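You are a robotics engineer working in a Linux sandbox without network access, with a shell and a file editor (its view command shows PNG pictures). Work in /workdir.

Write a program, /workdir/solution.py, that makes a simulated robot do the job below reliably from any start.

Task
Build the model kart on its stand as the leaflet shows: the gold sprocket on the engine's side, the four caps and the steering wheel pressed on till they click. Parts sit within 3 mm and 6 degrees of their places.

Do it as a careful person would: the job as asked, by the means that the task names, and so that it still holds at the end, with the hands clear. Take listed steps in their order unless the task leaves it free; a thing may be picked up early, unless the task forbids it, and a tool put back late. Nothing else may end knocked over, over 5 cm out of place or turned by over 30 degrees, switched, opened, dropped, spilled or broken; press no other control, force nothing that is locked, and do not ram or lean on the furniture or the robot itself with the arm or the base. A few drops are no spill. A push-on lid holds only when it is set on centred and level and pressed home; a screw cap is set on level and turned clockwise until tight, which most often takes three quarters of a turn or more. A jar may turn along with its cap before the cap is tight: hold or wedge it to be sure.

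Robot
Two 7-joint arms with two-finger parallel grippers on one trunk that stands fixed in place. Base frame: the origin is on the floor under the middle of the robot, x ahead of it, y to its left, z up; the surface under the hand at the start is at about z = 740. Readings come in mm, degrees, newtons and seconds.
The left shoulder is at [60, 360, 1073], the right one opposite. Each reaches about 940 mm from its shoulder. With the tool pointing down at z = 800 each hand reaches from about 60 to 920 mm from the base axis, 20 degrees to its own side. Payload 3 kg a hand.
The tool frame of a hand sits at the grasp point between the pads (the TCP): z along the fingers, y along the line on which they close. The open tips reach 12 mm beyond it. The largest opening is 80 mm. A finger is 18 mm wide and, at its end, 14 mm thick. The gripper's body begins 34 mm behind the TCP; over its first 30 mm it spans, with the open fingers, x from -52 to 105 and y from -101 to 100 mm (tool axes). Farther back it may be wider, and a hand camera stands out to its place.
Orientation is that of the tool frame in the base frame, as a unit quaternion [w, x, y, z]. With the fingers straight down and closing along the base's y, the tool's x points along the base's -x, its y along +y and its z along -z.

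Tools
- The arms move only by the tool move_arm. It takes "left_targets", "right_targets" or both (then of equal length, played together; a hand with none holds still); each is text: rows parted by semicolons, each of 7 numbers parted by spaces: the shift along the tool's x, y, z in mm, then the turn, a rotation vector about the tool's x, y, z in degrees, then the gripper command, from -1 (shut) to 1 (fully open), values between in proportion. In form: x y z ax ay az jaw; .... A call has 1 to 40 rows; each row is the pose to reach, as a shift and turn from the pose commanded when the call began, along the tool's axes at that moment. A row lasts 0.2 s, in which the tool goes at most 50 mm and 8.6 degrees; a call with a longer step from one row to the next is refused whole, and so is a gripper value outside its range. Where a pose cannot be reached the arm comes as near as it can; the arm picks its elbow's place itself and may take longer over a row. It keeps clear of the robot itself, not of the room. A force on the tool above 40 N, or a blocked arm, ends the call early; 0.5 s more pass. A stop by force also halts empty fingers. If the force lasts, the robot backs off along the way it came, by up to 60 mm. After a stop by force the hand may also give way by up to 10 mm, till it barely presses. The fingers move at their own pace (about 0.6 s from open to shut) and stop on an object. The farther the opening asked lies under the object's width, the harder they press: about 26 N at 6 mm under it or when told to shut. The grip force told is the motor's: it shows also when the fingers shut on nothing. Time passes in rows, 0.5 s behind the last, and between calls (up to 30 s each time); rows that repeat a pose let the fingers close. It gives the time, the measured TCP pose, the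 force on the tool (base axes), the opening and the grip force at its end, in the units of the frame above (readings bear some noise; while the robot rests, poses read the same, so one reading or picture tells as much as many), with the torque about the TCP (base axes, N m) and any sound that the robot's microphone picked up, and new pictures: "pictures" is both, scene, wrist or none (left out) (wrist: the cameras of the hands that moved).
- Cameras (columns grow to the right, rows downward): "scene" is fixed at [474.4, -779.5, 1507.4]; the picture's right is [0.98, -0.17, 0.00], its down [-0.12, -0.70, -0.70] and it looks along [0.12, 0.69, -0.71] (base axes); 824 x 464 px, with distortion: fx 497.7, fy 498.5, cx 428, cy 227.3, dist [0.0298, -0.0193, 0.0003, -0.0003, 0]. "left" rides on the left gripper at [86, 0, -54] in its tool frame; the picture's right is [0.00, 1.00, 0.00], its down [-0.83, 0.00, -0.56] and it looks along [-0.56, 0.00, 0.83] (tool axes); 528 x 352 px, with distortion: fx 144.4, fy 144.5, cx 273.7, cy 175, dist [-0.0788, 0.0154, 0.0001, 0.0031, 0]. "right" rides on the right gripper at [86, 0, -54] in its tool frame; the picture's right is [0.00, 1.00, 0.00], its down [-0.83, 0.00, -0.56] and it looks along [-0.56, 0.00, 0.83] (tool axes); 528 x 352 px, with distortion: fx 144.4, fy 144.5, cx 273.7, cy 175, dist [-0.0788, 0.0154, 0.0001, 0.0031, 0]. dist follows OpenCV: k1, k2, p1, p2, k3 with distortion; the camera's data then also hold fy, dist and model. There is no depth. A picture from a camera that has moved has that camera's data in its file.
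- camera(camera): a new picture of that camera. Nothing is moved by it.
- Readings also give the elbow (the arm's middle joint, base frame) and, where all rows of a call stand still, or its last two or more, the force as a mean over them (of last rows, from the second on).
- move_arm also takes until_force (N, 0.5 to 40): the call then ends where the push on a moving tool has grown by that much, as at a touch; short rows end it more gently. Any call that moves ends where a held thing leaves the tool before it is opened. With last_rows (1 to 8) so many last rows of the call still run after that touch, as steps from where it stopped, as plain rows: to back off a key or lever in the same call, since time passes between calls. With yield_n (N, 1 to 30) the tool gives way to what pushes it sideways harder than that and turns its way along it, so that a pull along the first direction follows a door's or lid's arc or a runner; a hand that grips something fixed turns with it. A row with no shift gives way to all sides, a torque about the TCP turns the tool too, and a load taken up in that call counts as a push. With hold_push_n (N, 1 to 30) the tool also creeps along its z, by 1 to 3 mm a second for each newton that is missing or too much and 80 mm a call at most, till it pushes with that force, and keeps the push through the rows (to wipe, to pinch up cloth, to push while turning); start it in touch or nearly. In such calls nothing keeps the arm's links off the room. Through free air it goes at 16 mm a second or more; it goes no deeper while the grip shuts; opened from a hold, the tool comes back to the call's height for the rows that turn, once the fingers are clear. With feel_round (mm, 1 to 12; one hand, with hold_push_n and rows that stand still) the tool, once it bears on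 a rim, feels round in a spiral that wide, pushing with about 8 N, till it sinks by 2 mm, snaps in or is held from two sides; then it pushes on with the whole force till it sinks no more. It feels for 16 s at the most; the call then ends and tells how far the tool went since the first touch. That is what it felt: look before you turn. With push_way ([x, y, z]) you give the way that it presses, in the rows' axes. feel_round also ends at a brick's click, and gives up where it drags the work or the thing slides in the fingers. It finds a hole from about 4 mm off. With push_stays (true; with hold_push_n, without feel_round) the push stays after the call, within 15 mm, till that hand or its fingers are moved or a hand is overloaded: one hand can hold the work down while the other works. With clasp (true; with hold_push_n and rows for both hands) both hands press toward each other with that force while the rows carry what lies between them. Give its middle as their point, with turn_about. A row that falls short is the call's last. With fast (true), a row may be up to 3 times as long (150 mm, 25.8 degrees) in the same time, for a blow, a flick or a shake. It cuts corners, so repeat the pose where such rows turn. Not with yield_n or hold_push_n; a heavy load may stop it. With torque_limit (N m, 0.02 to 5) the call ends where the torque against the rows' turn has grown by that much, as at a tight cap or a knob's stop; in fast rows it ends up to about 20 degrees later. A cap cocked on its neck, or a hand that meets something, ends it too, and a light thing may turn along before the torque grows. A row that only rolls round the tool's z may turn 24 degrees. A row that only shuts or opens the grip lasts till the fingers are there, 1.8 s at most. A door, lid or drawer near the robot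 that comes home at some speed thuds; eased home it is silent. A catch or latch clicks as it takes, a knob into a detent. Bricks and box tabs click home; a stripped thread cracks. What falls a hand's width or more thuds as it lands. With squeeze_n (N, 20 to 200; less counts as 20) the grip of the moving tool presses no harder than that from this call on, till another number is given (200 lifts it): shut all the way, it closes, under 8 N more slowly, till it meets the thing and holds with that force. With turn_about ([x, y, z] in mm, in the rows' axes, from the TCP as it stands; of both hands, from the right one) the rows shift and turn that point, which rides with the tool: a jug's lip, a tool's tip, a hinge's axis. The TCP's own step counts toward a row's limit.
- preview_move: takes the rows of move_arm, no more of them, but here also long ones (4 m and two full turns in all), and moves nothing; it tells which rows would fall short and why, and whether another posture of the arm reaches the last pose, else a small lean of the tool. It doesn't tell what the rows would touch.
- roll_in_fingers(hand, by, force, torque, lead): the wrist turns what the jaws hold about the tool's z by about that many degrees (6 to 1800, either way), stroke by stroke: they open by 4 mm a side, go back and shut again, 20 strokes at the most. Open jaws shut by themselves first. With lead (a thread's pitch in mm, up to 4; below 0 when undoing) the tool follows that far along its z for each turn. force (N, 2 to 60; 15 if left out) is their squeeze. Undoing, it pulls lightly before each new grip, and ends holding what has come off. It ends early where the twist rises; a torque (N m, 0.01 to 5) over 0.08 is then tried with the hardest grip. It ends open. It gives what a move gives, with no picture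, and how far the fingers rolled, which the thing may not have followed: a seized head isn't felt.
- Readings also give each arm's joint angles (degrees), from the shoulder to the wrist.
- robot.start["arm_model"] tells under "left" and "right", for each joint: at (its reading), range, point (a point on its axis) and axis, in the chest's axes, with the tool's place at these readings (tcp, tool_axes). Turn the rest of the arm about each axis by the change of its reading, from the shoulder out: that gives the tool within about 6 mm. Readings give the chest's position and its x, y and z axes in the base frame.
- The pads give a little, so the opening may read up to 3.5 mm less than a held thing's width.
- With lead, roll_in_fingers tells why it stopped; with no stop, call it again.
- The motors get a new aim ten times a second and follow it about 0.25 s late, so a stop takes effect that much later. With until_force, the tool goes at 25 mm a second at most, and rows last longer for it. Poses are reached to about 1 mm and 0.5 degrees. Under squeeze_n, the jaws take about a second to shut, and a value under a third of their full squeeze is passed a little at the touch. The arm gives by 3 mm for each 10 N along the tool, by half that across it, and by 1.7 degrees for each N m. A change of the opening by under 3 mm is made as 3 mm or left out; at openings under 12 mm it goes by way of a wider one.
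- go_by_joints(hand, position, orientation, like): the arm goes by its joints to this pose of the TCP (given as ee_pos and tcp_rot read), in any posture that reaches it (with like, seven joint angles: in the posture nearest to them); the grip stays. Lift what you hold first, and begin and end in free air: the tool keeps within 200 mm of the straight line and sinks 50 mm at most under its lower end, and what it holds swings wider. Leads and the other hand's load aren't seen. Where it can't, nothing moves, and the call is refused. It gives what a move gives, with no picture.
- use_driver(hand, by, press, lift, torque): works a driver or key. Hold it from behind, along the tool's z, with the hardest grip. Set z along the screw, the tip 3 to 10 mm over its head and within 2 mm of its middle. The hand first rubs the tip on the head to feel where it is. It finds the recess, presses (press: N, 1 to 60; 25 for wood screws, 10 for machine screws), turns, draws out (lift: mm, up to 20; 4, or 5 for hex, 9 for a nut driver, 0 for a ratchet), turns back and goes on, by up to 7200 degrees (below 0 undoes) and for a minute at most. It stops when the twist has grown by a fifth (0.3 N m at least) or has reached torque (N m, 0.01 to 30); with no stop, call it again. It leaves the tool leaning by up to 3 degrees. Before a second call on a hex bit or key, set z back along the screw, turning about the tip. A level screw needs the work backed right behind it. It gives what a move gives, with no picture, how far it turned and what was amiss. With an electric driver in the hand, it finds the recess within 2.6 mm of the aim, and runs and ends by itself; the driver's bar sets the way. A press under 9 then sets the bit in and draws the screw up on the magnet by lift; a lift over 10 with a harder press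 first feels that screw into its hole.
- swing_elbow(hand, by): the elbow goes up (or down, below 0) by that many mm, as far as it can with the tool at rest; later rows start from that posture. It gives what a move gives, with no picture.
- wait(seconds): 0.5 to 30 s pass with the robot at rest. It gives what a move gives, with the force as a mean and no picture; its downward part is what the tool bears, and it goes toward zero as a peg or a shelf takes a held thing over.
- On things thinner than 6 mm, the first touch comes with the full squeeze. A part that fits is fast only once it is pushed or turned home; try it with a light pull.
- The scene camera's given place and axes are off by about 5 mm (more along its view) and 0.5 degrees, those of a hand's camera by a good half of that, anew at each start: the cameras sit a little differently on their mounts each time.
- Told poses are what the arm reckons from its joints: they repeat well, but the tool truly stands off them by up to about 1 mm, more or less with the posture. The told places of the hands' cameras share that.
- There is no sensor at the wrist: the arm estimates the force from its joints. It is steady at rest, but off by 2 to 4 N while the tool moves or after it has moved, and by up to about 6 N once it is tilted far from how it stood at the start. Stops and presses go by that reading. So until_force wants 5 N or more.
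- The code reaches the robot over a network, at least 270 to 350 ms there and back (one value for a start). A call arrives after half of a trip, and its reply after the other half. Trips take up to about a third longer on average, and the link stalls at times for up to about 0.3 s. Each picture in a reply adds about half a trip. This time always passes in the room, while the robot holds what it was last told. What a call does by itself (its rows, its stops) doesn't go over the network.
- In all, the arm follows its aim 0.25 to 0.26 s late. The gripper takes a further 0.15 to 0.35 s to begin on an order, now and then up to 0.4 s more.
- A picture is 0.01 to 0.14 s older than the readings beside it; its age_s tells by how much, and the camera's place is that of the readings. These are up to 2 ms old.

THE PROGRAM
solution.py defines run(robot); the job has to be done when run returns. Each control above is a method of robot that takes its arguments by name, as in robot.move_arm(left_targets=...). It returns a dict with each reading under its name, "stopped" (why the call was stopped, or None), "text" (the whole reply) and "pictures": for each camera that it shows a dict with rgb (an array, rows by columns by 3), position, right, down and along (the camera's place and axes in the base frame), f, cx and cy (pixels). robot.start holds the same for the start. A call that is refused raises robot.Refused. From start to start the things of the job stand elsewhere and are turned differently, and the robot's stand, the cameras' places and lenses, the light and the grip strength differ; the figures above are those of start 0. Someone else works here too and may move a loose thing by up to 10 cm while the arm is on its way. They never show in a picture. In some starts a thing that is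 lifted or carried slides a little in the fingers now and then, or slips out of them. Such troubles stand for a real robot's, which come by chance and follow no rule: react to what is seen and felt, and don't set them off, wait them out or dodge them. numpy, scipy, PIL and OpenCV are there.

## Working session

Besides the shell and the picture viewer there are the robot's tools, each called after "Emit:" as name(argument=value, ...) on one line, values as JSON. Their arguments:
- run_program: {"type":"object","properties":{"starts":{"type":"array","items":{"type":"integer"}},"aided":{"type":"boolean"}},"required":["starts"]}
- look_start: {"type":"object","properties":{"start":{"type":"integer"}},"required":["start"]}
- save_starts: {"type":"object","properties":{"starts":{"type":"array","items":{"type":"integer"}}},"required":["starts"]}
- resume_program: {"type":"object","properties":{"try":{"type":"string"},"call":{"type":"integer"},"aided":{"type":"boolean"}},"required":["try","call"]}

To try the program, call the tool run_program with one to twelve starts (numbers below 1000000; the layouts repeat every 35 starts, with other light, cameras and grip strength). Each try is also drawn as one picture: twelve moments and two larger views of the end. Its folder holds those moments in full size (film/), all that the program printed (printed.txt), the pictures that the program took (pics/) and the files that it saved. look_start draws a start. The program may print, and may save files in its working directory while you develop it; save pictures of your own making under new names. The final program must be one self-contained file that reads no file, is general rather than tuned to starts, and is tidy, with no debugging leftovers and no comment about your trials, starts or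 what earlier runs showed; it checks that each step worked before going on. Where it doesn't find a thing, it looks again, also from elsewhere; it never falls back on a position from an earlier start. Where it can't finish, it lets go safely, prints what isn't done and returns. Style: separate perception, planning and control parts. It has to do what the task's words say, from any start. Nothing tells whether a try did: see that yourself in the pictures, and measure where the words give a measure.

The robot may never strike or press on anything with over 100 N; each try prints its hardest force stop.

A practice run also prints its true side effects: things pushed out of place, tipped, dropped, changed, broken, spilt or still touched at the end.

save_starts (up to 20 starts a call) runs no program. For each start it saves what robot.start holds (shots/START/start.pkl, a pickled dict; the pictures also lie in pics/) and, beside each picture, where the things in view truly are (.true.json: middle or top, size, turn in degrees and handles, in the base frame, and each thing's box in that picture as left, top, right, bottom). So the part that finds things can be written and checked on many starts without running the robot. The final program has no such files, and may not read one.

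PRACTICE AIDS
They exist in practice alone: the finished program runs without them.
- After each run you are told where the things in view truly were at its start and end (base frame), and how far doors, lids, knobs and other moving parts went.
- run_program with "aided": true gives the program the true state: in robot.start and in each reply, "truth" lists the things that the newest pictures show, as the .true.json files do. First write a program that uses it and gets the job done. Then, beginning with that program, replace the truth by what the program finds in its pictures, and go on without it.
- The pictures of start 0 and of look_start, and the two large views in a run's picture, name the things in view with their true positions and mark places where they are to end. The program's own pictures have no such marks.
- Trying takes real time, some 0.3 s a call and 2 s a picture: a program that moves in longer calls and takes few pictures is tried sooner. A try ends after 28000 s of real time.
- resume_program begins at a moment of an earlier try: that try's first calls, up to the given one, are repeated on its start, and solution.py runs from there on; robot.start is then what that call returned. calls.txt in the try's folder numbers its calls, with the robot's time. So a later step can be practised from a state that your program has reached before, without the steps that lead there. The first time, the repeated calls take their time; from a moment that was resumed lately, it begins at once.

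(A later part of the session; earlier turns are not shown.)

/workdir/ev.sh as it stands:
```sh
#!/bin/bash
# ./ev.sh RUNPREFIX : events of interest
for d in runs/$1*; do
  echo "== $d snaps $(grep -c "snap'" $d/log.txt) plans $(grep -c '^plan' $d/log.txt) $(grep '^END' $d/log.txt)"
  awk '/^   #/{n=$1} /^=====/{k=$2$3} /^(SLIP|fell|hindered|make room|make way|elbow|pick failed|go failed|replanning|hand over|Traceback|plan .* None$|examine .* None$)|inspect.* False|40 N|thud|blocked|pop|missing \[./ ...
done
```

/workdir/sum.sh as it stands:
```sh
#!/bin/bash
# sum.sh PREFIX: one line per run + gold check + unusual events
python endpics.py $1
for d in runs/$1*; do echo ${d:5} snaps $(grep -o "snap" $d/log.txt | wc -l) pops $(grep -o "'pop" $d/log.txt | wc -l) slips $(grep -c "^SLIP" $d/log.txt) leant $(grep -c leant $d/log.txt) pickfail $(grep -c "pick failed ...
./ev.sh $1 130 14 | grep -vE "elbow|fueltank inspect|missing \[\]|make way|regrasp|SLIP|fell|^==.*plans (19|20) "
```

Emit:
run_program(starts=[257,258,259,260,261,262,263,264,265], aided=true)

```text
start 257: the program ran to its end; ended at 1534 s after 742 calls; force stops 0; side effects: none; picture: runs/047_start257/film.png
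truly, at the start (base frame, mm): kart rear axle middle [643.0, 85.0, 770.0], turned -90.0 degrees; kart front wheel middle [717.0, -336.0, 768.0], turned 1.0 degrees; side pod middle [455.0, -32.0, 761.0], turned -90.0 degrees; kart front wheel middle [613.0, -335.0, 769.0], turned -90.0 degrees; side pod middle [455.0, -208.0, 761.0], turned -90.0 degrees; kart seat middle [711.0, 177.0, 779.0], turned -90.0 degrees; kart engine middle [601.0, 243.0, 772.0], turned 74.0 degrees; kart radiator middle [564.0, 152.0, 775.0], turned 22.0 degrees; kart silencer middle [413.0, 171.0, 756.0], turned -21.0 degrees; steering column middle [642.0, -388.0, 776.0], turned 163.0 degrees; kart fuel tank middle [692.0, -401.0, 766.0], turned -4.0 degrees; number panel middle [547.0, -450.0, 777.0], turned 52.0 degrees; nose cone middle [626.0, -527.0, 761.0], turned 80.0 degrees; kart rear bumper middle [478.0, 316.0, 761.0], turned -130.0 degrees; axle cap middle [413.0, -91.0, 747.0], turned -75.0 degrees; kingpin cap middle [525.0, -384.0, 756.0], turned 110.0 degrees
truly, at the end (base frame, mm): kart rear axle middle [595.0, -36.0, 781.0], turned -90.0 degrees; kart front wheel middle [656.0, -197.0, 779.0], turned -90.0 degrees; side pod middle [522.0, -113.0, 779.0], turned 90.0 degrees; kart front wheel middle [533.0, -197.0, 779.0], turned 89.0 degrees; side pod middle [668.0, -114.0, 779.0], turned -90.0 degrees; kart seat middle [596.0, -80.0, 797.0], turned -90.0 degrees; kart engine middle [556.0, -81.0, 790.0], turned -90.0 degrees; kart radiator middle [637.0, -82.0, 793.0], turned 90.0 degrees; kart silencer middle [595.0, -6.0, 784.0], turned 90.0 degrees; steering column middle [595.0, -137.0, 794.0], turned -90.0 degrees; kart fuel tank middle [595.0, -169.0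, 784.0], turned -90.0 degrees; number panel middle [594.0, -203.0, 795.0], turned -90.0 degrees; nose cone middle [595.0, -241.0, 779.0], turned -90.0 degrees; kart rear bumper middle [596.0, 18.0, 782.0], turned 90.0 degrees; axle cap middle [549.0, -35.0, 792.0], turned 90.0 degrees; kingpin cap middle [547.0, -196.0, 793.0], turned -116.0 degrees
The kart is built.

start 258: the program ran to its end; ended at 1259 s after 606 calls; force stops 0; side effects: none; picture: runs/047_start258/film.png
truly, at the start (base frame, mm): kart rear axle middle [743.0, 135.0, 770.0], turned -90.0 degrees; kart front wheel middle [748.0, -246.0, 768.0], turned 127.0 degrees; side pod middle [512.0, 82.0, 751.0], turned 91.0 degrees; kart front wheel middle [817.0, -153.0, 768.0], turned -155.0 degrees; side pod middle [555.0, -158.0, 761.0], turned -90.0 degrees; kart seat middle [811.0, 227.0, 779.0], turned -90.0 degrees; kart engine middle [751.0, 237.0, 772.0], turned -131.0 degrees; kart radiator middle [607.0, 212.0, 775.0], turned -69.0 degrees; kart silencer middle [633.0, 410.0, 748.0], turned -137.0 degrees; steering column middle [758.0, -367.0, 776.0], turned -123.0 degrees; kart fuel tank middle [802.0, -325.0, 766.0], turned -25.0 degrees; number panel middle [668.0, -355.0, 777.0], turned -104.0 degrees; nose cone middle [580.0, -481.0, 761.0], turned 176.0 degrees; kart rear bumper middle [715.0, 305.0, 764.0], turned -99.0 degrees; axle cap middle [668.0, 364.0, 752.0], turned 66.0 degrees; kingpin cap middle [764.0, -174.0, 756.0], turned -9.0 degrees
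truly, at the end (base frame, mm): kart rear axle middle [696.0, 14.0, 781.0], turned -90.0 degrees; kart front wheel middle [757.0, -147.0, 779.0], turned -90.0 degrees; side pod middle [622.0, -63.0, 779.0], turned 90.0 degrees; kart front wheel middle [634.0, -147.0, 779.0], turned 91.0 degrees; side pod middle [769.0, -63.0, 779.0], turned -90.0 degrees; kart seat middle [695.0, -31.0, 797.0], turned -89.0 degrees; kart engine middle [655.0, -32.0, 790.0], turned -89.0 degrees; kart radiator middle [736.0, -32.0, 793.0], turned -90.0 degrees; kart silencer middle [695.0, 43.0, 784.0], turned 90.0 degrees; steering column middle [695.0, -87.0, 794.0], turned -90.0 degrees; kart fuel tank middle [696.0, -120.0, 784.0], turned 90.0 degrees; number panel middle [695.0, -153.0, 795.0], turned -90.0 degrees; nose cone middle [696.0, -191.0, 779.0], turned -90.0 degrees; kart rear bumper middle [695.0, 67.0, 782.0], turned -90.0 degrees; axle cap middle [741.0, 14.0, 792.0], turned -90.0 degrees; kingpin cap middle [647.0, -147.0, 793.0], turned 74.0 degrees
The kart is built.

start 259: the program ran to its end; ended at 992 s after 514 calls; force stops 0; side effects: none; picture: runs/047_start259/film.png
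truly, at the start (base frame, mm): kart rear axle middle [643.0, 235.0, 770.0], turned -90.0 degrees; kart front wheel middle [714.0, -131.0, 768.0], turned -74.0 degrees; side pod middle [456.0, 118.0, 761.0], turned -90.0 degrees; kart front wheel middle [613.0, -185.0, 769.0], turned -90.0 degrees; side pod middle [455.0, -58.0, 761.0], turned -90.0 degrees; kart seat middle [749.0, 166.0, 779.0], turned 160.0 degrees; kart engine middle [634.0, 302.0, 772.0], turned -109.0 degrees; kart radiator middle [654.0, 447.0, 775.0], turned -21.0 degrees; kart silencer middle [433.0, 436.0, 766.0], turned -143.0 degrees; steering column middle [614.0, -247.0, 776.0], turned -36.0 degrees; kart fuel tank middle [692.0, -211.0, 766.0], turned -103.0 degrees; number panel middle [555.0, -264.0, 777.0], turned -90.0 degrees; nose cone middle [464.0, -339.0, 761.0], turned -95.0 degrees; kart rear bumper middle [774.0, 417.0, 762.0], turned 106.0 degrees; axle cap middle [445.0, 340.0, 756.0], turned -173.0 degrees; kingpin cap middle [654.0, -112.0, 756.0], turned -12.0 degrees
truly, at the end (base frame, mm): kart rear axle middle [594.0, 114.0, 781.0], turned -90.0 degrees; kart front wheel middle [656.0, -47.0, 779.0], turned -90.0 degrees; side pod middle [521.0, 36.0, 779.0], turned 90.0 degrees; kart front wheel middle [533.0, -47.0, 779.0], turned 90.0 degrees; side pod middle [668.0, 37.0, 779.0], turned -90.0 degrees; kart seat middle [594.0, 69.0, 797.0], turned -90.0 degrees; kart engine middle [555.0, 68.0, 790.0], turned -90.0 degrees; kart radiator middle [636.0, 67.0, 793.0], turned 90.0 degrees; kart silencer middle [595.0, 143.0, 784.0], turned 90.0 degrees; steering column middle [595.0, 13.0, 794.0], turned -90.0 degrees; kart fuel tank middle [595.0, -20.0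, 784.0], turned -90.0 degrees; number panel middle [595.0, -53.0, 795.0], turned -90.0 degrees; nose cone middle [594.0, -91.0, 779.0], turned -90.0 degrees; kart rear bumper middle [594.0, 167.0, 782.0], turned 90.0 degrees; axle cap middle [549.0, 114.0, 792.0], turned 90.0 degrees; kingpin cap middle [643.0, -47.0, 793.0], turned -27.0 degrees
The kart is built.

start 260: the program ran to its end; ended at 1122 s after 567 calls; force stops 0; side effects: none; picture: runs/047_start260/film.png
truly, at the start (base frame, mm): kart rear axle middle [743.0, 185.0, 770.0], turned -90.0 degrees; kart front wheel middle [785.0, -258.0, 768.0], turned 109.0 degrees; side pod middle [556.0, 68.0, 761.0], turned -90.0 degrees; kart front wheel middle [713.0, -235.0, 769.0], turned -90.0 degrees; side pod middle [555.0, -108.0, 761.0], turned -90.0 degrees; kart seat middle [889.0, 83.0, 767.0], turned 147.0 degrees; kart engine middle [746.0, 335.0, 772.0], turned -167.0 degrees; kart radiator middle [542.0, 294.0, 775.0], turned -135.0 degrees; kart silencer middle [551.0, 351.0, 766.0], turned 88.0 degrees; steering column middle [763.0, -322.0, 776.0], turned 145.0 degrees; kart fuel tank middle [811.0, -315.0, 766.0], turned -90.0 degrees; number panel middle [678.0, -302.0, 777.0], turned 8.0 degrees; nose cone middle [772.0, -432.0, 761.0], turned -151.0 degrees; kart rear bumper middle [643.0, 399.0, 764.0], turned -2.0 degrees; axle cap middle [707.0, 388.0, 756.0], turned -78.0 degrees; kingpin cap middle [817.0, -183.0, 756.0], turned -120.0 degrees
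truly, at the end (base frame, mm): kart rear axle middle [695.0, 65.0, 781.0], turned -90.0 degrees; kart front wheel middle [634.0, -96.0, 779.0], turned 90.0 degrees; side pod middle [622.0, -13.0, 779.0], turned 90.0 degrees; kart front wheel middle [757.0, -97.0, 779.0], turned -90.0 degrees; side pod middle [769.0, -14.0, 779.0], turned -90.0 degrees; kart seat middle [696.0, 19.0, 797.0], turned -90.0 degrees; kart engine middle [656.0, 19.0, 790.0], turned -89.0 degrees; kart radiator middle [736.0, 17.0, 793.0], turned -90.0 degrees; kart silencer middle [696.0, 94.0, 784.0], turned 90.0 degrees; steering column middle [695.0, -37.0, 794.0], turned -91.0 degrees; kart fuel tank middle [695.0, -69.0, 784.0], turned -89.0 degrees; number panel middle [695.0, -103.0, 795.0], turned -90.0 degrees; nose cone middle [696.0, -141.0, 779.0], turned -90.0 degrees; kart rear bumper middle [695.0, 118.0, 782.0], turned 90.0 degrees; axle cap middle [741.0, 64.0, 792.0], turned 90.0 degrees; kingpin cap middle [743.0, -97.0, 793.0], turned 75.0 degrees
The kart is built.

start 261: the program ran to its end; ended at 1359 s after 647 calls; force stops 0; side effects: none; picture: runs/047_start261/film.png
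truly, at the start (base frame, mm): kart rear axle middle [743.0, 235.0, 770.0], turned -90.0 degrees; kart front wheel middle [800.0, -185.0, 769.0], turned -90.0 degrees; side pod middle [556.0, 118.0, 761.0], turned -90.0 degrees; kart front wheel middle [733.0, -178.0, 768.0], turned 65.0 degrees; side pod middle [555.0, -58.0, 761.0], turned -90.0 degrees; kart seat middle [883.0, 325.0, 770.0], turned 23.0 degrees; kart engine middle [708.0, 324.0, 772.0], turned -28.0 degrees; kart radiator middle [795.0, 461.0, 765.0], turned -87.0 degrees; kart silencer middle [659.0, 326.0, 766.0], turned 0.0 degrees; steering column middle [740.0, -335.0, 776.0], turned -23.0 degrees; kart fuel tank middle [801.0, -299.0, 766.0], turned 85.0 degrees; number panel middle [641.0, -281.0, 777.0], turned -6.0 degrees; nose cone middle [571.0, -366.0, 761.0], turned -103.0 degrees; kart rear bumper middle [745.0, 415.0, 764.0], turned -90.0 degrees; axle cap middle [582.0, 417.0, 756.0], turned 102.0 degrees; kingpin cap middle [785.0, -112.0, 756.0], turned -95.0 degrees
truly, at the end (base frame, mm): kart rear axle middle [696.0, 115.0, 781.0], turned -90.0 degrees; kart front wheel middle [633.0, -45.0, 779.0], turned 90.0 degrees; side pod middle [621.0, 37.0, 779.0], turned 90.0 degrees; kart front wheel middle [756.0, -46.0, 779.0], turned -90.0 degrees; side pod middle [768.0, 37.0, 779.0], turned -90.0 degrees; kart seat middle [696.0, 70.0, 797.0], turned -90.0 degrees; kart engine middle [656.0, 69.0, 790.0], turned -90.0 degrees; kart radiator middle [736.0, 68.0, 793.0], turned 90.0 degrees; kart silencer middle [695.0, 144.0, 784.0], turned -90.0 degrees; steering column middle [695.0, 14.0, 794.0], turned -90.0 degrees; kart fuel tank middle [695.0, -19.0, 784.0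], turned 90.0 degrees; number panel middle [695.0, -52.0, 795.0], turned -90.0 degrees; nose cone middle [694.0, -90.0, 779.0], turned -90.0 degrees; kart rear bumper middle [695.0, 168.0, 782.0], turned 90.0 degrees; axle cap middle [741.0, 115.0, 792.0], turned -90.0 degrees; kingpin cap middle [647.0, -46.0, 793.0], turned -51.0 degrees
The kart is built.

start 262: the program ran to its end; ended at 1120 s after 545 calls; force stops 0; side effects: none; picture: runs/047_start262/film.png
truly, at the start (base frame, mm): kart rear axle middle [643.0, 285.0, 770.0], turned -90.0 degrees; kart front wheel middle [699.0, -233.0, 768.0], turned -40.0 degrees; side pod middle [413.0, 112.0, 751.0], turned -95.0 degrees; kart front wheel middle [650.0, -123.0, 768.0], turned -21.0 degrees; side pod middle [455.0, -8.0, 761.0], turned -90.0 degrees; kart seat middle [736.0, 377.0, 779.0], turned 112.0 degrees; kart engine middle [645.0, 397.0, 772.0], turned -65.0 degrees; kart radiator middle [415.0, 437.0, 765.0], turned 102.0 degrees; kart silencer middle [467.0, 492.0, 766.0], turned 96.0 degrees; steering column middle [621.0, -198.0, 776.0], turned 47.0 degrees; kart fuel tank middle [717.0, -31.0, 766.0], turned -101.0 degrees; number panel middle [555.0, -214.0, 777.0], turned -90.0 degrees; nose cone middle [732.0, -307.0, 761.0], turned -79.0 degrees; kart rear bumper middle [645.0, 465.0, 764.0], turned -90.0 degrees; axle cap middle [583.0, 365.0, 756.0], turned -43.0 degrees; kingpin cap middle [529.0, -128.0, 756.0], turned -90.0 degrees
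truly, at the end (base frame, mm): kart rear axle middle [595.0, 164.0, 781.0], turned -90.0 degrees; kart front wheel middle [533.0, 3.0, 779.0], turned 90.0 degrees; side pod middle [522.0, 86.0, 779.0], turned 90.0 degrees; kart front wheel middle [656.0, 3.0, 779.0], turned -90.0 degrees; side pod middle [669.0, 87.0, 779.0], turned -90.0 degrees; kart seat middle [595.0, 120.0, 797.0], turned -90.0 degrees; kart engine middle [555.0, 118.0, 790.0], turned -91.0 degrees; kart radiator middle [636.0, 118.0, 793.0], turned 90.0 degrees; kart silencer middle [595.0, 193.0, 784.0], turned -90.0 degrees; steering column middle [595.0, 63.0, 794.0], turned -90.0 degrees; kart fuel tank middle [595.0, 30.0, 784.0], turned 90.0 degrees; number panel middle [595.0, -3.0, 795.0], turned -90.0 degrees; nose cone middle [595.0, -41.0, 779.0], turned -90.0 degrees; kart rear bumper middle [595.0, 217.0, 782.0], turned 90.0 degrees; axle cap middle [641.0, 164.0, 792.0], turned -90.0 degrees; kingpin cap middle [643.0, 3.0, 793.0], turned -134.0 degrees
The kart is built.

start 263: the program ran to its end; ended at 1229 s after 597 calls; force stops 0; side effects: none; picture: runs/047_start263/film.png
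truly, at the start (base frame, mm): kart rear axle middle [693.0, 185.0, 770.0], turned -90.0 degrees; kart front wheel middle [752.0, -197.0, 768.0], turned -30.0 degrees; side pod middle [456.0, 45.0, 752.0], turned 86.0 degrees; kart front wheel middle [686.0, -190.0, 768.0], turned 98.0 degrees; side pod middle [505.0, -108.0, 761.0], turned -90.0 degrees; kart seat middle [856.0, 266.0, 769.0], turned 113.0 degrees; kart engine middle [692.0, 328.0, 772.0], turned -17.0 degrees; kart radiator middle [625.0, 277.0, 775.0], turned -119.0 degrees; kart silencer middle [585.0, 390.0, 766.0], turned -83.0 degrees; steering column middle [698.0, -333.0, 776.0], turned 82.0 degrees; kart fuel tank middle [742.0, -272.0, 766.0], turned 50.0 degrees; number panel middle [605.0, -314.0, 777.0], turned -90.0 degrees; nose cone middle [593.0, -409.0, 761.0], turned -106.0 degrees; kart rear bumper middle [802.0, 393.0, 764.0], turned 104.0 degrees; axle cap middle [575.0, 283.0, 756.0], turned -94.0 degrees; kingpin cap middle [784.0, -121.0, 756.0], turned -27.0 degrees
truly, at the end (base frame, mm): kart rear axle middle [645.0, 64.0, 781.0], turned -90.0 degrees; kart front wheel middle [583.0, -97.0, 779.0], turned 90.0 degrees; side pod middle [572.0, -14.0, 779.0], turned 90.0 degrees; kart front wheel middle [707.0, -97.0, 779.0], turned -91.0 degrees; side pod middle [719.0, -13.0, 779.0], turned -90.0 degrees; kart seat middle [645.0, 19.0, 797.0], turned -90.0 degrees; kart engine middle [606.0, 18.0, 790.0], turned -90.0 degrees; kart radiator middle [686.0, 17.0, 793.0], turned -90.0 degrees; kart silencer middle [646.0, 94.0, 784.0], turned -90.0 degrees; steering column middle [645.0, -37.0, 794.0], turned -90.0 degrees; kart fuel tank middle [645.0, -69.0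, 784.0], turned 90.0 degrees; number panel middle [645.0, -104.0, 795.0], turned -90.0 degrees; nose cone middle [645.0, -141.0, 779.0], turned -90.0 degrees; kart rear bumper middle [645.0, 118.0, 782.0], turned 90.0 degrees; axle cap middle [691.0, 64.0, 792.0], turned -91.0 degrees; kingpin cap middle [693.0, -97.0, 793.0], turned -175.0 degrees
The kart is built.

start 264: the program ran to its end; ended at 1138 s after 547 calls; force stops 0; side effects: none; picture: runs/047_start264/film.png
truly, at the start (base frame, mm): kart rear axle middle [793.0, 85.0, 770.0], turned -90.0 degrees; kart front wheel middle [795.0, -285.0, 768.0], turned 8.0 degrees; side pod middle [606.0, -32.0, 761.0], turned -90.0 degrees; kart front wheel middle [772.0, -352.0, 768.0], turned -19.0 degrees; side pod middle [606.0, -208.0, 761.0], turned -90.0 degrees; kart seat middle [876.0, -30.0, 779.0], turned -130.0 degrees; kart engine middle [775.0, 142.0, 772.0], turned 112.0 degrees; kart radiator middle [779.0, 260.0, 775.0], turned -28.0 degrees; kart silencer middle [667.0, 159.0, 766.0], turned 101.0 degrees; steering column middle [815.0, -437.0, 776.0], turned 132.0 degrees; kart fuel tank middle [874.0, -422.0, 766.0], turned 41.0 degrees; number panel middle [677.0, -445.0, 777.0], turned -77.0 degrees; nose cone middle [855.0, -557.0, 758.0], turned 46.0 degrees; kart rear bumper middle [643.0, 264.0, 764.0], turned 90.0 degrees; axle cap middle [676.0, 206.0, 756.0], turned -109.0 degrees; kingpin cap middle [724.0, -384.0, 756.0], turned 130.0 degrees
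truly, at the end (base frame, mm): kart rear axle middle [745.0, -35.0, 781.0], turned -90.0 degrees; kart front wheel middle [683.0, -195.0, 779.0], turned 90.0 degrees; side pod middle [671.0, -113.0, 779.0], turned 90.0 degrees; side pod middle [818.0, -112.0, 779.0], turned -90.0 degrees; kart seat middle [745.0, -80.0, 797.0], turned -90.0 degrees; kart engine middle [705.0, -81.0, 790.0], turned -90.0 degrees; kart radiator middle [786.0, -82.0, 793.0], turned 90.0 degrees; kart silencer middle [745.0, -6.0, 784.0], turned -90.0 degrees; steering column middle [745.0, -136.0, 794.0], turned -90.0 degrees; kart fuel tank middle [745.0, -168.0, 784.0], turned 90.0 degrees; number panel middle [745.0, -202.0, 795.0], turned -91.0 degrees; nose cone middle [745.0, -240.0, 779.0], turned -90.0 degrees; kart rear bumper middle [745.0, 18.0, 782.0], turned -90.0 degrees; axle cap middle [699.0, -35.0, 792.0], turned -90.0 degrees; axle cap middle [791.0, -35.0, 792.0], turned 90.0 degrees; kingpin cap middle [697.0, -196.0, 793.0], turned 72.0 degrees
The kart is built.

start 265: the program ran to its end; ended at 1221 s after 579 calls; force stops 0; side effects: none; picture: runs/047_start265/film.png
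truly, at the start (base frame, mm): kart rear axle middle [793.0, 85.0, 770.0], turned -90.0 degrees; kart front wheel middle [878.0, -343.0, 768.0], turned -3.0 degrees; side pod middle [606.0, -32.0, 761.0], turned -90.0 degrees; kart front wheel middle [775.0, -310.0, 768.0], turned 54.0 degrees; side pod middle [606.0, -208.0, 761.0], turned -90.0 degrees; kart seat middle [936.0, 174.0, 773.0], turned 43.0 degrees; kart engine middle [808.0, 136.0, 772.0], turned 5.0 degrees; kart radiator middle [607.0, 245.0, 775.0], turned -170.0 degrees; kart silencer middle [626.0, 316.0, 756.0], turned 66.0 degrees; steering column middle [761.0, -417.0, 776.0], turned -97.0 degrees; kart fuel tank middle [857.0, -449.0, 766.0], turned 157.0 degrees; number panel middle [716.0, -454.0, 777.0], turned 179.0 degrees; nose cone middle [871.0, -531.0, 761.0], turned -90.0 degrees; kart rear bumper middle [922.0, 268.0, 762.0], turned -74.0 degrees; axle cap middle [564.0, 47.0, 746.0], turned -63.0 degrees; kingpin cap middle [829.0, -235.0, 756.0], turned -40.0 degrees
truly, at the end (base frame, mm): kart rear axle middle [745.0, -35.0, 781.0], turned -90.0 degrees; kart front wheel middle [683.0, -196.0, 779.0], turned 91.0 degrees; side pod middle [819.0, -113.0, 779.0], turned -90.0 degrees; kart front wheel middle [807.0, -196.0, 779.0], turned -90.0 degrees; side pod middle [672.0, -113.0, 779.0], turned 90.0 degrees; kart seat middle [745.0, -81.0, 797.0], turned -90.0 degrees; kart engine middle [705.0, -82.0, 790.0], turned -91.0 degrees; kart radiator middle [786.0, -82.0, 793.0], turned -90.0 degrees; kart silencer middle [745.0, -6.0, 784.0], turned 91.0 degrees; steering column middle [745.0, -136.0, 794.0], turned -90.0 degrees; kart fuel tank middle [745.0, -170.0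, 784.0], turned 89.0 degrees; number panel middle [745.0, -203.0, 795.0], turned -90.0 degrees; nose cone middle [745.0, -241.0, 779.0], turned -90.0 degrees; kart rear bumper middle [745.0, 18.0, 782.0], turned -90.0 degrees; axle cap middle [699.0, -35.0, 792.0], turned 90.0 degrees; kingpin cap middle [697.0, -196.0, 793.0], turned 65.0 degrees
The kart is built.
```

```bash
cd /workdir; export OMP_NUM_THREADS=1 OPENBLAS_NUM_THREADS=1; ./sum.sh 047 | cut -c1-170; grep "^moved?" runs/047*/log.txt | awk -F'-> ' '$2+0>0.5' | cut -c1-220;  grep "until_force': 14" runs/047*/log.txt | grep TOUCH | cut -c1-150
```

```text
gold pixels [engine side, radiator side] 257:[401   0] 258:[542   0] 259:[492   0] 260:[616   0] 261:[611   0] 262:[578   0] 263:[136   0] 264:[345   0] 265:[210   0]
047_start257 snaps 5 pops 0 slips 5 leant 0 pickfail 0 plans 25 40N 0
047_start258 snaps 5 pops 0 slips 0 leant 0 pickfail 0 plans 22 40N 0
047_start259 snaps 5 pops 0 slips 0 leant 0 pickfail 0 plans 19 40N 0
047_start260 snaps 5 pops 0 slips 0 leant 0 pickfail 0 plans 22 40N 0
047_start261 snaps 5 pops 0 slips 3 leant 0 pickfail 0 plans 24 40N 0
047_start262 snaps 5 pops 0 slips 0 leant 0 pickfail 0 plans 20 40N 0
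047_start263 snaps 5 pops 0 slips 0 leant 0 pickfail 1 plans 21 40N 0
047_start264 snaps 5 pops 0 slips 0 leant 0 pickfail 0 plans 19 40N 0
047_start265 snaps 5 pops 0 slips 0 leant 0 pickfail 0 plans 21 40N 0
== runs/047_start257 snaps 5 plans 25 END real 1014 cpu 146
#299 engine examine engine None
== runs/047_start258 snaps 5 plans 22 END real 831 cpu 111
== runs/047_start260 snaps 5 plans 22 END real 782 cpu 107
== runs/047_start261 snaps 5 plans 24 END real 873 cpu 126
#382 steeringcolumn inspect steering column 1 [-0.0 0.1 -0.3 | -0.2 -0.9 -0.3] 0.5 False
== runs/047_start263 snaps 5 plans 21 END real 804 cpu 116
#122 axlecap go failed right (5.21, 0.61) [-11.5 -25.8  -8.4 147.5  -4.4  57.7 -17.1]
#131 axlecap go failed right (122.30, 20.81) [ 90.7  72.3 -40.3  56.8 164.8 -32.6  67.1]
#537 sidepod pick failed 27.3 28.51
== runs/047_start265 snaps 5 plans 21 END real 807 cpu 106
#485 numberpanel replanning 3.13 3.08
runs/047_start265/log.txt:moved? side pod at 606.3 -32.0 760.8 yaw -90 tilt 0 -> 1.02 at 641.2 36.0 761.1 yaw -96 tilt 0 TRUE e pod [-1.2 -6.  -0.1] yaw -95.0 tilt 0
```

```bash
cd /workdir; cp solution.py v/sol047.py; python - <<'E'
import cv2,numpy as np,glob
fs=sorted(glob.glob('runs/047_start264/pics/*.png'),key=lambda g:int(g.split('/')[-1].split('_')[0]))[-4:]
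cv2.imwrite('v/a.png',np.hstack([cv2.imread(f)[20:290,110:440] for f in fs]))
E
```

```text
(no output)
```

View /workdir/v/a.png

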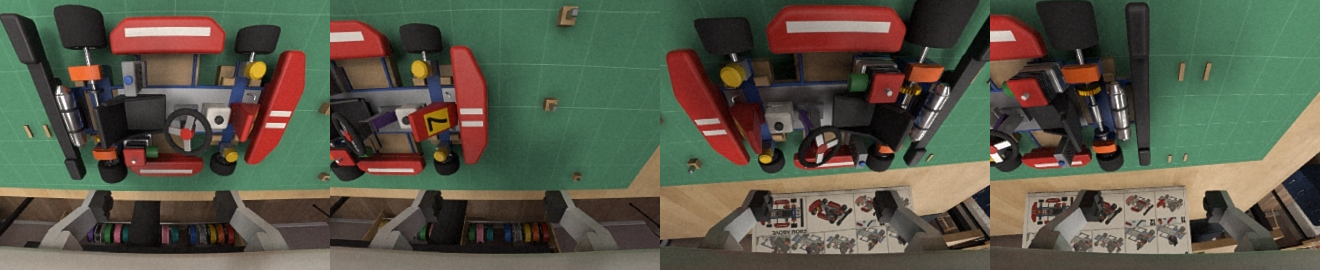

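Emit:
run_program(starts=[266,267,268,269,270,271,272,273,274], aided=true)

```text
start 266: the program ran to its end; ended at 1159 s after 575 calls; force stops 0; side effects: none; picture: runs/048_start266/film.png
truly, at the start (base frame, mm): kart rear axle middle [793.0, 135.0, 770.0], turned -90.0 degrees; kart front wheel middle [854.0, -384.0, 768.0], turned -33.0 degrees; side pod middle [556.0, -13.0, 752.0], turned 78.0 degrees; kart front wheel middle [865.0, -207.0, 768.0], turned 77.0 degrees; side pod middle [605.0, -158.0, 761.0], turned -90.0 degrees; kart seat middle [896.0, 62.0, 779.0], turned 145.0 degrees; kart engine middle [740.0, 208.0, 772.0], turned -143.0 degrees; kart radiator middle [658.0, 335.0, 775.0], turned 65.0 degrees; kart silencer middle [723.0, 275.0, 766.0], turned -95.0 degrees; steering column middle [745.0, -371.0, 776.0], turned 22.0 degrees; kart fuel tank middle [782.0, -281.0, 766.0], turned 117.0 degrees; number panel middle [845.0, -315.0, 777.0], turned 13.0 degrees; nose cone middle [661.0, -459.0, 761.0], turned -101.0 degrees; kart rear bumper middle [856.0, 332.0, 764.0], turned 167.0 degrees; axle cap middle [613.0, 366.0, 747.0], turned -7.0 degrees; kingpin cap middle [760.0, -231.0, 756.0], turned -136.0 degrees
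truly, at the end (base frame, mm): kart rear axle middle [745.0, 15.0, 781.0], turned -90.0 degrees; kart front wheel middle [807.0, -146.0, 779.0], turned -90.0 degrees; side pod middle [671.0, -63.0, 779.0], turned 90.0 degrees; kart front wheel middle [684.0, -146.0, 779.0], turned 90.0 degrees; side pod middle [818.0, -63.0, 779.0], turned -90.0 degrees; kart seat middle [745.0, -30.0, 797.0], turned -90.0 degrees; kart engine middle [705.0, -31.0, 790.0], turned -89.0 degrees; kart radiator middle [786.0, -32.0, 793.0], turned -90.0 degrees; kart silencer middle [745.0, 44.0, 784.0], turned -90.0 degrees; steering column middle [745.0, -86.0, 794.0], turned -91.0 degrees; kart fuel tank middle [745.0, -119.0, 784.0], turned -90.0 degrees; number panel middle [745.0, -152.0, 795.0], turned -90.0 degrees; nose cone middle [746.0, -190.0, 779.0], turned -90.0 degrees; kart rear bumper middle [745.0, 68.0, 782.0], turned 90.0 degrees; axle cap middle [699.0, 15.0, 792.0], turned 90.0 degrees; kingpin cap middle [793.0, -146.0, 793.0], turned -137.0 degrees
The kart is built.

start 267: the program ran to its end; ended at 1333 s after 602 calls; force stops 0; side effects: none; picture: runs/048_start267/film.png
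truly, at the start (base frame, mm): kart rear axle middle [693.0, 285.0, 770.0], turned -90.0 degrees; kart front wheel middle [768.0, -131.0, 768.0], turned 73.0 degrees; side pod middle [506.0, 168.0, 761.0], turned -90.0 degrees; kart front wheel middle [706.0, -146.0, 768.0], turned -154.0 degrees; side pod middle [505.0, -8.0, 761.0], turned -90.0 degrees; kart seat middle [807.0, 133.0, 779.0], turned 19.0 degrees; kart engine middle [729.0, 396.0, 772.0], turned -41.0 degrees; kart radiator middle [517.0, 409.0, 775.0], turned 104.0 degrees; kart silencer middle [628.0, 432.0, 766.0], turned 115.0 degrees; steering column middle [667.0, -266.0, 776.0], turned 150.0 degrees; kart fuel tank middle [624.0, -249.0, 766.0], turned -95.0 degrees; number panel middle [621.0, -185.0, 777.0], turned 0.0 degrees; nose cone middle [659.0, -378.0, 752.0], turned -143.0 degrees; kart rear bumper middle [773.0, 532.0, 749.0], turned -84.0 degrees; axle cap middle [471.0, 343.0, 753.0], turned -20.0 degrees; kingpin cap middle [748.0, -235.0, 756.0], turned 77.0 degrees
truly, at the end (base frame, mm): kart rear axle middle [646.0, 165.0, 781.0], turned -90.0 degrees; kart front wheel middle [584.0, 4.0, 779.0], turned 90.0 degrees; side pod middle [572.0, 87.0, 779.0], turned 90.0 degrees; kart front wheel middle [707.0, 4.0, 779.0], turned -90.0 degrees; side pod middle [719.0, 87.0, 779.0], turned -90.0 degrees; kart seat middle [645.0, 120.0, 797.0], turned -90.0 degrees; kart engine middle [605.0, 118.0, 790.0], turned -91.0 degrees; kart radiator middle [686.0, 118.0, 793.0], turned -90.0 degrees; kart silencer middle [645.0, 194.0, 784.0], turned 90.0 degrees; steering column middle [645.0, 64.0, 794.0], turned -90.0 degrees; kart fuel tank middle [645.0, 31.0, 784.0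], turned 90.0 degrees; number panel middle [646.0, -2.0, 795.0], turned -90.0 degrees; nose cone middle [646.0, -40.0, 779.0], turned -90.0 degrees; kart rear bumper middle [644.0, 218.0, 782.0], turned -90.0 degrees; axle cap middle [599.0, 165.0, 792.0], turned -90.0 degrees; kingpin cap middle [693.0, 4.0, 793.0], turned -100.0 degrees
The kart is built.

start 268: the program ran to its end; ended at 1246 s after 598 calls; force stops 0; side effects: none; picture: runs/048_start268/film.png
truly, at the start (base frame, mm): kart rear axle middle [593.0, 285.0, 770.0], turned -90.0 degrees; kart front wheel middle [678.0, -151.0, 768.0], turned -75.0 degrees; side pod middle [406.0, 168.0, 761.0], turned -90.0 degrees; kart front wheel middle [575.0, -139.0, 768.0], turned -81.0 degrees; side pod middle [405.0, -8.0, 761.0], turned -90.0 degrees; kart seat middle [661.0, 377.0, 779.0], turned -90.0 degrees; kart engine middle [606.0, 385.0, 772.0], turned -66.0 degrees; kart radiator middle [425.0, 544.0, 753.0], turned -166.0 degrees; kart silencer middle [431.0, 441.0, 766.0], turned -150.0 degrees; steering column middle [597.0, -285.0, 776.0], turned 52.0 degrees; kart fuel tank middle [539.0, -188.0, 766.0], turned 73.0 degrees; number panel middle [493.0, -242.0, 777.0], turned 177.0 degrees; nose cone middle [550.0, -367.0, 752.0], turned -107.0 degrees; kart rear bumper middle [692.0, 446.0, 764.0], turned 94.0 degrees; axle cap middle [363.0, 263.0, 747.0], turned 105.0 degrees; kingpin cap middle [686.0, -233.0, 756.0], turned -128.0 degrees
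truly, at the end (base frame, mm): kart rear axle middle [546.0, 164.0, 781.0], turned -90.0 degrees; kart front wheel middle [607.0, 3.0, 779.0], turned -90.0 degrees; side pod middle [472.0, 86.0, 779.0], turned 90.0 degrees; kart front wheel middle [484.0, 3.0, 779.0], turned 90.0 degrees; side pod middle [619.0, 87.0, 779.0], turned -90.0 degrees; kart seat middle [546.0, 119.0, 797.0], turned -90.0 degrees; kart engine middle [506.0, 118.0, 790.0], turned -90.0 degrees; kart radiator middle [587.0, 118.0, 793.0], turned -90.0 degrees; kart silencer middle [546.0, 193.0, 784.0], turned -90.0 degrees; steering column middle [546.0, 63.0, 794.0], turned -90.0 degrees; kart fuel tank middle [546.0, 30.0, 784.0], turned 90.0 degrees; number panel middle [545.0, -3.0, 795.0], turned -90.0 degrees; nose cone middle [546.0, -41.0, 779.0], turned -90.0 degrees; kart rear bumper middle [545.0, 217.0, 782.0], turned 90.0 degrees; axle cap middle [592.0, 164.0, 792.0], turned 91.0 degrees; kingpin cap middle [594.0, 3.0, 793.0], turned 37.0 degrees
The kart is built.

start 269: the program ran to its end; ended at 1169 s after 576 calls; force stops 0; side effects: none; picture: runs/048_start269/film.png
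truly, at the start (base frame, mm): kart rear axle middle [743.0, 185.0, 770.0], turned -90.0 degrees; kart front wheel middle [788.0, -262.0, 768.0], turned -134.0 degrees; side pod middle [556.0, 68.0, 761.0], turned -90.0 degrees; kart front wheel middle [713.0, -235.0, 769.0], turned -90.0 degrees; side pod middle [555.0, -108.0, 761.0], turned -90.0 degrees; kart seat middle [856.0, -55.0, 779.0], turned 112.0 degrees; kart engine middle [704.0, 301.0, 772.0], turned -118.0 degrees; kart radiator middle [564.0, 399.0, 775.0], turned 117.0 degrees; kart silencer middle [659.0, 276.0, 766.0], turned 0.0 degrees; steering column middle [711.0, -347.0, 776.0], turned -23.0 degrees; kart fuel tank middle [820.0, -171.0, 766.0], turned -18.0 degrees; number panel middle [662.0, -292.0, 777.0], turned -16.0 degrees; nose cone middle [788.0, -421.0, 761.0], turned 160.0 degrees; kart rear bumper middle [745.0, 365.0, 764.0], turned -90.0 degrees; axle cap middle [563.0, 268.0, 756.0], turned 24.0 degrees; kingpin cap middle [629.0, -228.0, 756.0], turned -90.0 degrees
truly, at the end (base frame, mm): kart rear axle middle [696.0, 64.0, 781.0], turned -90.0 degrees; kart front wheel middle [634.0, -97.0, 779.0], turned 90.0 degrees; side pod middle [623.0, -14.0, 779.0], turned 90.0 degrees; kart front wheel middle [757.0, -97.0, 779.0], turned -90.0 degrees; side pod middle [769.0, -14.0, 779.0], turned -90.0 degrees; kart seat middle [696.0, 19.0, 797.0], turned -90.0 degrees; kart engine middle [656.0, 18.0, 790.0], turned -89.0 degrees; kart radiator middle [737.0, 17.0, 793.0], turned 90.0 degrees; kart silencer middle [696.0, 93.0, 784.0], turned 90.0 degrees; steering column middle [695.0, -37.0, 794.0], turned -90.0 degrees; kart fuel tank middle [695.0, -70.0,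 784.0], turned -90.0 degrees; number panel middle [695.0, -104.0, 795.0], turned -90.0 degrees; nose cone middle [696.0, -142.0, 779.0], turned -90.0 degrees; kart rear bumper middle [696.0, 117.0, 782.0], turned -90.0 degrees; axle cap middle [742.0, 64.0, 792.0], turned 91.0 degrees; kingpin cap middle [648.0, -97.0, 793.0], turned -149.0 degrees
The kart is built.

start 270: the program ran to its end; ended at 1049 s after 533 calls; force stops 0; side effects: none; picture: runs/048_start270/film.png
truly, at the start (base frame, mm): kart rear axle middle [693.0, 185.0, 770.0], turned -90.0 degrees; kart front wheel middle [750.0, -235.0, 769.0], turned -90.0 degrees; side pod middle [506.0, 68.0, 761.0], turned -90.0 degrees; kart front wheel middle [784.0, -181.0, 768.0], turned -9.0 degrees; side pod middle [506.0, -108.0, 761.0], turned -90.0 degrees; kart seat middle [792.0, 36.0, 779.0], turned -112.0 degrees; kart engine middle [658.0, 264.0, 772.0], turned -133.0 degrees; kart radiator middle [567.0, 240.0, 775.0], turned -96.0 degrees; kart silencer middle [579.0, 425.0, 748.0], turned 85.0 degrees; steering column middle [663.0, -287.0, 776.0], turned -39.0 degrees; kart fuel tank middle [758.0, -119.0, 766.0], turned 126.0 degrees; number panel middle [669.0, -185.0, 777.0], turned -93.0 degrees; nose cone middle [645.0, -471.0, 751.0], turned 110.0 degrees; kart rear bumper middle [763.0, 340.0, 764.0], turned -35.0 degrees; axle cap middle [520.0, 297.0, 756.0], turned -110.0 degrees; kingpin cap middle [707.0, -210.0, 756.0], turned 177.0 degrees
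truly, at the end (base frame, mm): kart rear axle middle [645.0, 64.0, 781.0], turned -90.0 degrees; kart front wheel middle [707.0, -96.0, 779.0], turned -90.0 degrees; side pod middle [572.0, -14.0, 779.0], turned 90.0 degrees; kart front wheel middle [584.0, -96.0, 779.0], turned 90.0 degrees; side pod middle [719.0, -13.0, 779.0], turned -90.0 degrees; kart seat middle [645.0, 20.0, 797.0], turned -89.0 degrees; kart engine middle [605.0, 19.0, 790.0], turned -89.0 degrees; kart radiator middle [686.0, 17.0, 793.0], turned 90.0 degrees; kart silencer middle [646.0, 94.0, 784.0], turned -90.0 degrees; steering column middle [645.0, -37.0, 794.0], turned -90.0 degrees; kart fuel tank middle [646.0, -69.0, 784.0], turned 90.0 degrees; number panel middle [646.0, -103.0, 795.0], turned -90.0 degrees; nose cone middle [646.0, -141.0, 779.0], turned -90.0 degrees; kart rear bumper middle [645.0, 118.0, 782.0], turned 90.0 degrees; axle cap middle [691.0, 65.0, 792.0], turned 90.0 degrees; kingpin cap middle [597.0, -96.0, 793.0], turned -167.0 degrees
The kart is built.

start 271: the program ran to its end; ended at 1181 s after 580 calls; force stops 0; side effects: none; picture: runs/048_start271/film.png
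truly, at the start (base frame, mm): kart rear axle middle [738.0, 22.0, 770.0], turned 163.0 degrees; kart front wheel middle [724.0, -198.0, 768.0], turned -114.0 degrees; side pod middle [456.0, 68.0, 761.0], turned -90.0 degrees; kart front wheel middle [626.0, -214.0, 768.0], turned 97.0 degrees; side pod middle [455.0, -108.0, 761.0], turned -90.0 degrees; kart seat middle [775.0, 256.0, 776.0], turned -21.0 degrees; kart engine middle [606.0, 256.0, 772.0], turned 84.0 degrees; kart radiator middle [699.0, 440.0, 747.0], turned 117.0 degrees; kart silencer middle [553.0, 303.0, 766.0], turned -87.0 degrees; steering column middle [654.0, -327.0, 776.0], turned -122.0 degrees; kart fuel tank middle [729.0, -299.0, 766.0], turned 57.0 degrees; number panel middle [543.0, -345.0, 777.0], turned 21.0 degrees; nose cone middle [581.0, -452.0, 759.0], turned -27.0 degrees; kart rear bumper middle [716.0, 338.0, 764.0], turned 93.0 degrees; axle cap middle [434.0, 345.0, 756.0], turned 121.0 degrees; kingpin cap middle [520.0, -299.0, 756.0], turned 34.0 degrees
truly, at the end (base frame, mm): kart rear axle middle [595.0, 65.0, 781.0], turned -90.0 degrees; kart front wheel middle [656.0, -96.0, 779.0], turned -90.0 degrees; side pod middle [521.0, -13.0, 779.0], turned 90.0 degrees; kart front wheel middle [533.0, -95.0, 779.0], turned 90.0 degrees; side pod middle [669.0, -13.0, 779.0], turned -90.0 degrees; kart seat middle [595.0, 20.0, 797.0], turned -91.0 degrees; kart engine middle [555.0, 19.0, 790.0], turned -91.0 degrees; kart radiator middle [636.0, 18.0, 793.0], turned 90.0 degrees; kart silencer middle [595.0, 94.0, 784.0], turned 90.0 degrees; steering column middle [595.0, -36.0, 794.0], turned -90.0 degrees; kart fuel tank middle [594.0, -69.0, 784.0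], turned 89.0 degrees; number panel middle [595.0, -103.0, 795.0], turned -89.0 degrees; nose cone middle [594.0, -141.0, 779.0], turned -90.0 degrees; kart rear bumper middle [596.0, 118.0, 782.0], turned -90.0 degrees; axle cap middle [641.0, 65.0, 792.0], turned 90.0 degrees; kingpin cap middle [547.0, -96.0, 793.0], turned 154.0 degrees
The kart is built.

start 272: the program ran to its end; ended at 1031 s after 528 calls; force stops 0; side effects: none; picture: runs/048_start272/film.png
truly, at the start (base frame, mm): kart rear axle middle [694.0, 124.0, 760.0], turned -3.0 degrees; kart front wheel middle [569.0, -230.0, 768.0], turned 36.0 degrees; side pod middle [306.0, 68.0, 761.0], turned -90.0 degrees; kart front wheel middle [500.0, -181.0, 768.0], turned -9.0 degrees; side pod middle [306.0, -108.0, 761.0], turned -90.0 degrees; kart seat middle [561.0, 277.0, 779.0], turned -90.0 degrees; kart engine middle [501.0, 306.0, 772.0], turned -119.0 degrees; kart radiator middle [469.0, 412.0, 765.0], turned 106.0 degrees; kart silencer middle [287.0, 337.0, 766.0], turned -84.0 degrees; steering column middle [456.0, -284.0, 776.0], turned -155.0 degrees; kart fuel tank middle [511.0, -264.0, 766.0], turned 144.0 degrees; number panel middle [401.0, -301.0, 777.0], turned -3.0 degrees; nose cone middle [431.0, -475.0, 756.0], turned 8.0 degrees; kart rear bumper middle [495.0, 365.0, 764.0], turned -90.0 degrees; axle cap middle [421.0, 424.0, 747.0], turned -138.0 degrees; kingpin cap middle [572.0, -160.0, 756.0], turned -22.0 degrees
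truly, at the end (base frame, mm): kart rear axle middle [445.0, 65.0, 781.0], turned 90.0 degrees; kart front wheel middle [384.0, -96.0, 779.0], turned 90.0 degrees; side pod middle [372.0, -13.0, 779.0], turned 90.0 degrees; kart front wheel middle [507.0, -96.0, 779.0], turned -90.0 degrees; side pod middle [519.0, -14.0, 779.0], turned -90.0 degrees; kart seat middle [445.0, 19.0, 797.0], turned -90.0 degrees; kart engine middle [406.0, 18.0, 790.0], turned -89.0 degrees; kart radiator middle [486.0, 17.0, 793.0], turned 90.0 degrees; kart silencer middle [446.0, 94.0, 784.0], turned -90.0 degrees; steering column middle [446.0, -37.0, 794.0], turned -90.0 degrees; kart fuel tank middle [446.0, -70.0, 784.0], turned -89.0 degrees; number panel middle [445.0, -103.0, 795.0], turned -90.0 degrees; nose cone middle [445.0, -141.0, 779.0], turned -90.0 degrees; kart rear bumper middle [446.0, 117.0, 782.0], turned -90.0 degrees; axle cap middle [400.0, 65.0, 792.0], turned 89.0 degrees; kingpin cap middle [493.0, -97.0, 793.0], turned -23.0 degrees
The kart is built.

start 273: the program ran to its end; ended at 1047 s after 553 calls; force stops 0; side effects: none; picture: runs/048_start273/film.png
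truly, at the start (base frame, mm): kart rear axle middle [693.0, 285.0, 770.0], turned -90.0 degrees; kart front wheel middle [773.0, -94.0, 768.0], turned 72.0 degrees; side pod middle [506.0, 168.0, 761.0], turned -90.0 degrees; kart front wheel middle [786.0, -1.0, 768.0], turned 122.0 degrees; side pod middle [505.0, -8.0, 761.0], turned -90.0 degrees; kart seat middle [761.0, 377.0, 779.0], turned -90.0 degrees; kart engine middle [683.0, 373.0, 772.0], turned -90.0 degrees; kart radiator middle [555.0, 401.0, 775.0], turned -59.0 degrees; kart silencer middle [482.0, 340.0, 766.0], turned -2.0 degrees; steering column middle [704.0, -191.0, 776.0], turned -42.0 degrees; kart fuel tank middle [750.0, -173.0, 766.0], turned 123.0 degrees; number panel middle [613.0, -189.0, 777.0], turned -165.0 degrees; nose cone middle [685.0, -362.0, 751.0], turned -88.0 degrees; kart rear bumper middle [684.0, 488.0, 764.0], turned -106.0 degrees; axle cap middle [468.0, 423.0, 752.0], turned 6.0 degrees; kingpin cap middle [637.0, -249.0, 756.0], turned -162.0 degrees
truly, at the end (base frame, mm): kart rear axle middle [646.0, 164.0, 781.0], turned -90.0 degrees; kart front wheel middle [707.0, 4.0, 779.0], turned -90.0 degrees; side pod middle [572.0, 87.0, 779.0], turned 90.0 degrees; kart front wheel middle [584.0, 4.0, 779.0], turned 90.0 degrees; side pod middle [719.0, 87.0, 779.0], turned -90.0 degrees; kart seat middle [646.0, 120.0, 797.0], turned -90.0 degrees; kart engine middle [606.0, 118.0, 790.0], turned -89.0 degrees; kart radiator middle [687.0, 118.0, 793.0], turned 90.0 degrees; kart silencer middle [646.0, 194.0, 784.0], turned 90.0 degrees; steering column middle [645.0, 64.0, 794.0], turned -90.0 degrees; kart fuel tank middle [646.0, 31.0, 784.0],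 turned -90.0 degrees; number panel middle [645.0, -3.0, 795.0], turned -90.0 degrees; nose cone middle [645.0, -41.0, 779.0], turned -90.0 degrees; kart rear bumper middle [645.0, 218.0, 782.0], turned -90.0 degrees; axle cap middle [600.0, 165.0, 792.0], turned 90.0 degrees; kingpin cap middle [598.0, 4.0, 793.0], turned -54.0 degrees
The kart is built.

start 274: the program ran to its end; ended at 1710 s after 914 calls; force stops 0; side effects: none; picture: runs/048_start274/film.png
truly, at the start (base frame, mm): kart rear axle middle [643.0, 185.0, 770.0], turned -90.0 degrees; kart front wheel middle [700.0, -235.0, 769.0], turned -90.0 degrees; side pod middle [412.0, -11.0, 751.0], turned 92.0 degrees; kart front wheel middle [626.0, -252.0, 768.0], turned -30.0 degrees; side pod middle [559.0, -334.0, 761.0], turned -150.0 degrees; kart seat middle [807.0, 57.0, 764.0], turned -175.0 degrees; kart engine middle [600.0, 316.0, 772.0], turned -84.0 degrees; kart radiator middle [431.0, 393.0, 775.0], turned -166.0 degrees; kart silencer middle [535.0, 365.0, 766.0], turned -97.0 degrees; steering column middle [635.0, -315.0, 776.0], turned -90.0 degrees; kart fuel tank middle [736.0, -163.0, 766.0], turned 115.0 degrees; number panel middle [674.0, -185.0, 777.0], turned -153.0 degrees; nose cone middle [538.0, -464.0, 757.0], turned -139.0 degrees; kart rear bumper middle [688.0, 386.0, 764.0], turned -95.0 degrees; axle cap middle [526.0, 250.0, 756.0], turned -88.0 degrees; kingpin cap middle [706.0, -276.0, 756.0], turned 148.0 degrees
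truly, at the end (base frame, mm): kart rear axle middle [595.0, 65.0, 781.0], turned -90.0 degrees; kart front wheel middle [533.0, -97.0, 779.0], turned 90.0 degrees; side pod middle [522.0, -14.0, 779.0], turned 90.0 degrees; kart front wheel middle [657.0, -97.0, 779.0], turned -90.0 degrees; side pod middle [668.0, -13.0, 779.0], turned -90.0 degrees; kart seat middle [595.0, 20.0, 797.0], turned -90.0 degrees; kart engine middle [555.0, 18.0, 790.0], turned -91.0 degrees; kart radiator middle [636.0, 17.0, 793.0], turned -90.0 degrees; kart silencer middle [595.0, 93.0, 784.0], turned -90.0 degrees; steering column middle [595.0, -37.0, 794.0], turned -91.0 degrees; kart fuel tank middle [595.0, -70.0, 784.0], turned 91.0 degrees; number panel middle [595.0, -103.0, 795.0], turned -90.0 degrees; nose cone middle [595.0, -141.0, 779.0], turned -90.0 degrees; kart rear bumper middle [595.0, 117.0, 782.0], turned 90.0 degrees; axle cap middle [641.0, 64.0, 792.0], turned -90.0 degrees; kingpin cap middle [643.0, -97.0, 793.0], turned 178.0 degrees
The kart is built.
```

```bash
cd /workdir; export OMP_NUM_THREADS=1 OPENBLAS_NUM_THREADS=1; ./sum.sh 048 | cut -c1-170; grep "^moved?" runs/048*/log.txt | awk -F'-> ' '$2+0>0.5' | cut -c1-220;  grep "until_force': 14" runs/048*/log.txt | grep TOUCH | cut -c1-150
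```

```text
gold pixels [engine side, radiator side] 266:[218   0] 267:[893   0] 268:[545   0] 269:[516   0] 270:[370   0] 271:[337   0] 272:[687   0] 273:[454   0] 274:[250   0]
048_start266 snaps 5 pops 0 slips 0 leant 0 pickfail 0 plans 20 40N 0
048_start267 snaps 5 pops 0 slips 0 leant 0 pickfail 0 plans 22 40N 0
048_start268 snaps 5 pops 0 slips 2 leant 0 pickfail 0 plans 22 40N 0
048_start269 snaps 5 pops 0 slips 0 leant 0 pickfail 0 plans 20 40N 0
048_start270 snaps 5 pops 0 slips 0 leant 0 pickfail 0 plans 19 40N 0
048_start271 snaps 5 pops 0 slips 0 leant 0 pickfail 0 plans 21 40N 0
048_start272 snaps 5 pops 0 slips 0 leant 0 pickfail 0 plans 19 40N 0
048_start273 snaps 5 pops 0 slips 0 leant 0 pickfail 0 plans 20 40N 0
048_start274 snaps 5 pops 0 slips 0 leant 0 pickfail 0 plans 21 40N 0
== runs/048_start267 snaps 5 plans 22 END real 935 cpu 144
== runs/048_start268 snaps 5 plans 22 END real 861 cpu 122
== runs/048_start271 snaps 5 plans 21 END real 820 cpu 116
#96 axlecap examine axle cap None
#546 sidepod go failed left (438.80, 90.45) [ 119.2   32.  -142.3  147.    21.9   61.1  -38.1]
== runs/048_start274 snaps 5 plans 21 END real 1099 cpu 188
#66  missing ['seat']
#585 nosecone go failed right (266.10, 104.17) [ -7.8  17.4   8.8 120.9 163.5 -25.2 118.6]
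#589 nosecone go failed right (289.40, 25.05) [-20.7  11.5  22.1 119.7 164.4 -32.6  80.9]
#599 nosecone go failed right (202.22, 109.26) [-36.   48.1  53.4 114.2 163.3 -32.9 -83.2]
runs/048_start268/log.txt:moved? silencer at 431.3 441.3 765.8 yaw -150 tilt 0 -> 0.88 at 445.0 382.1 765.4 yaw -156 tilt 0 TRUE encer [-1.  -1.1  0.6] yaw -156.0 tilt 0
```

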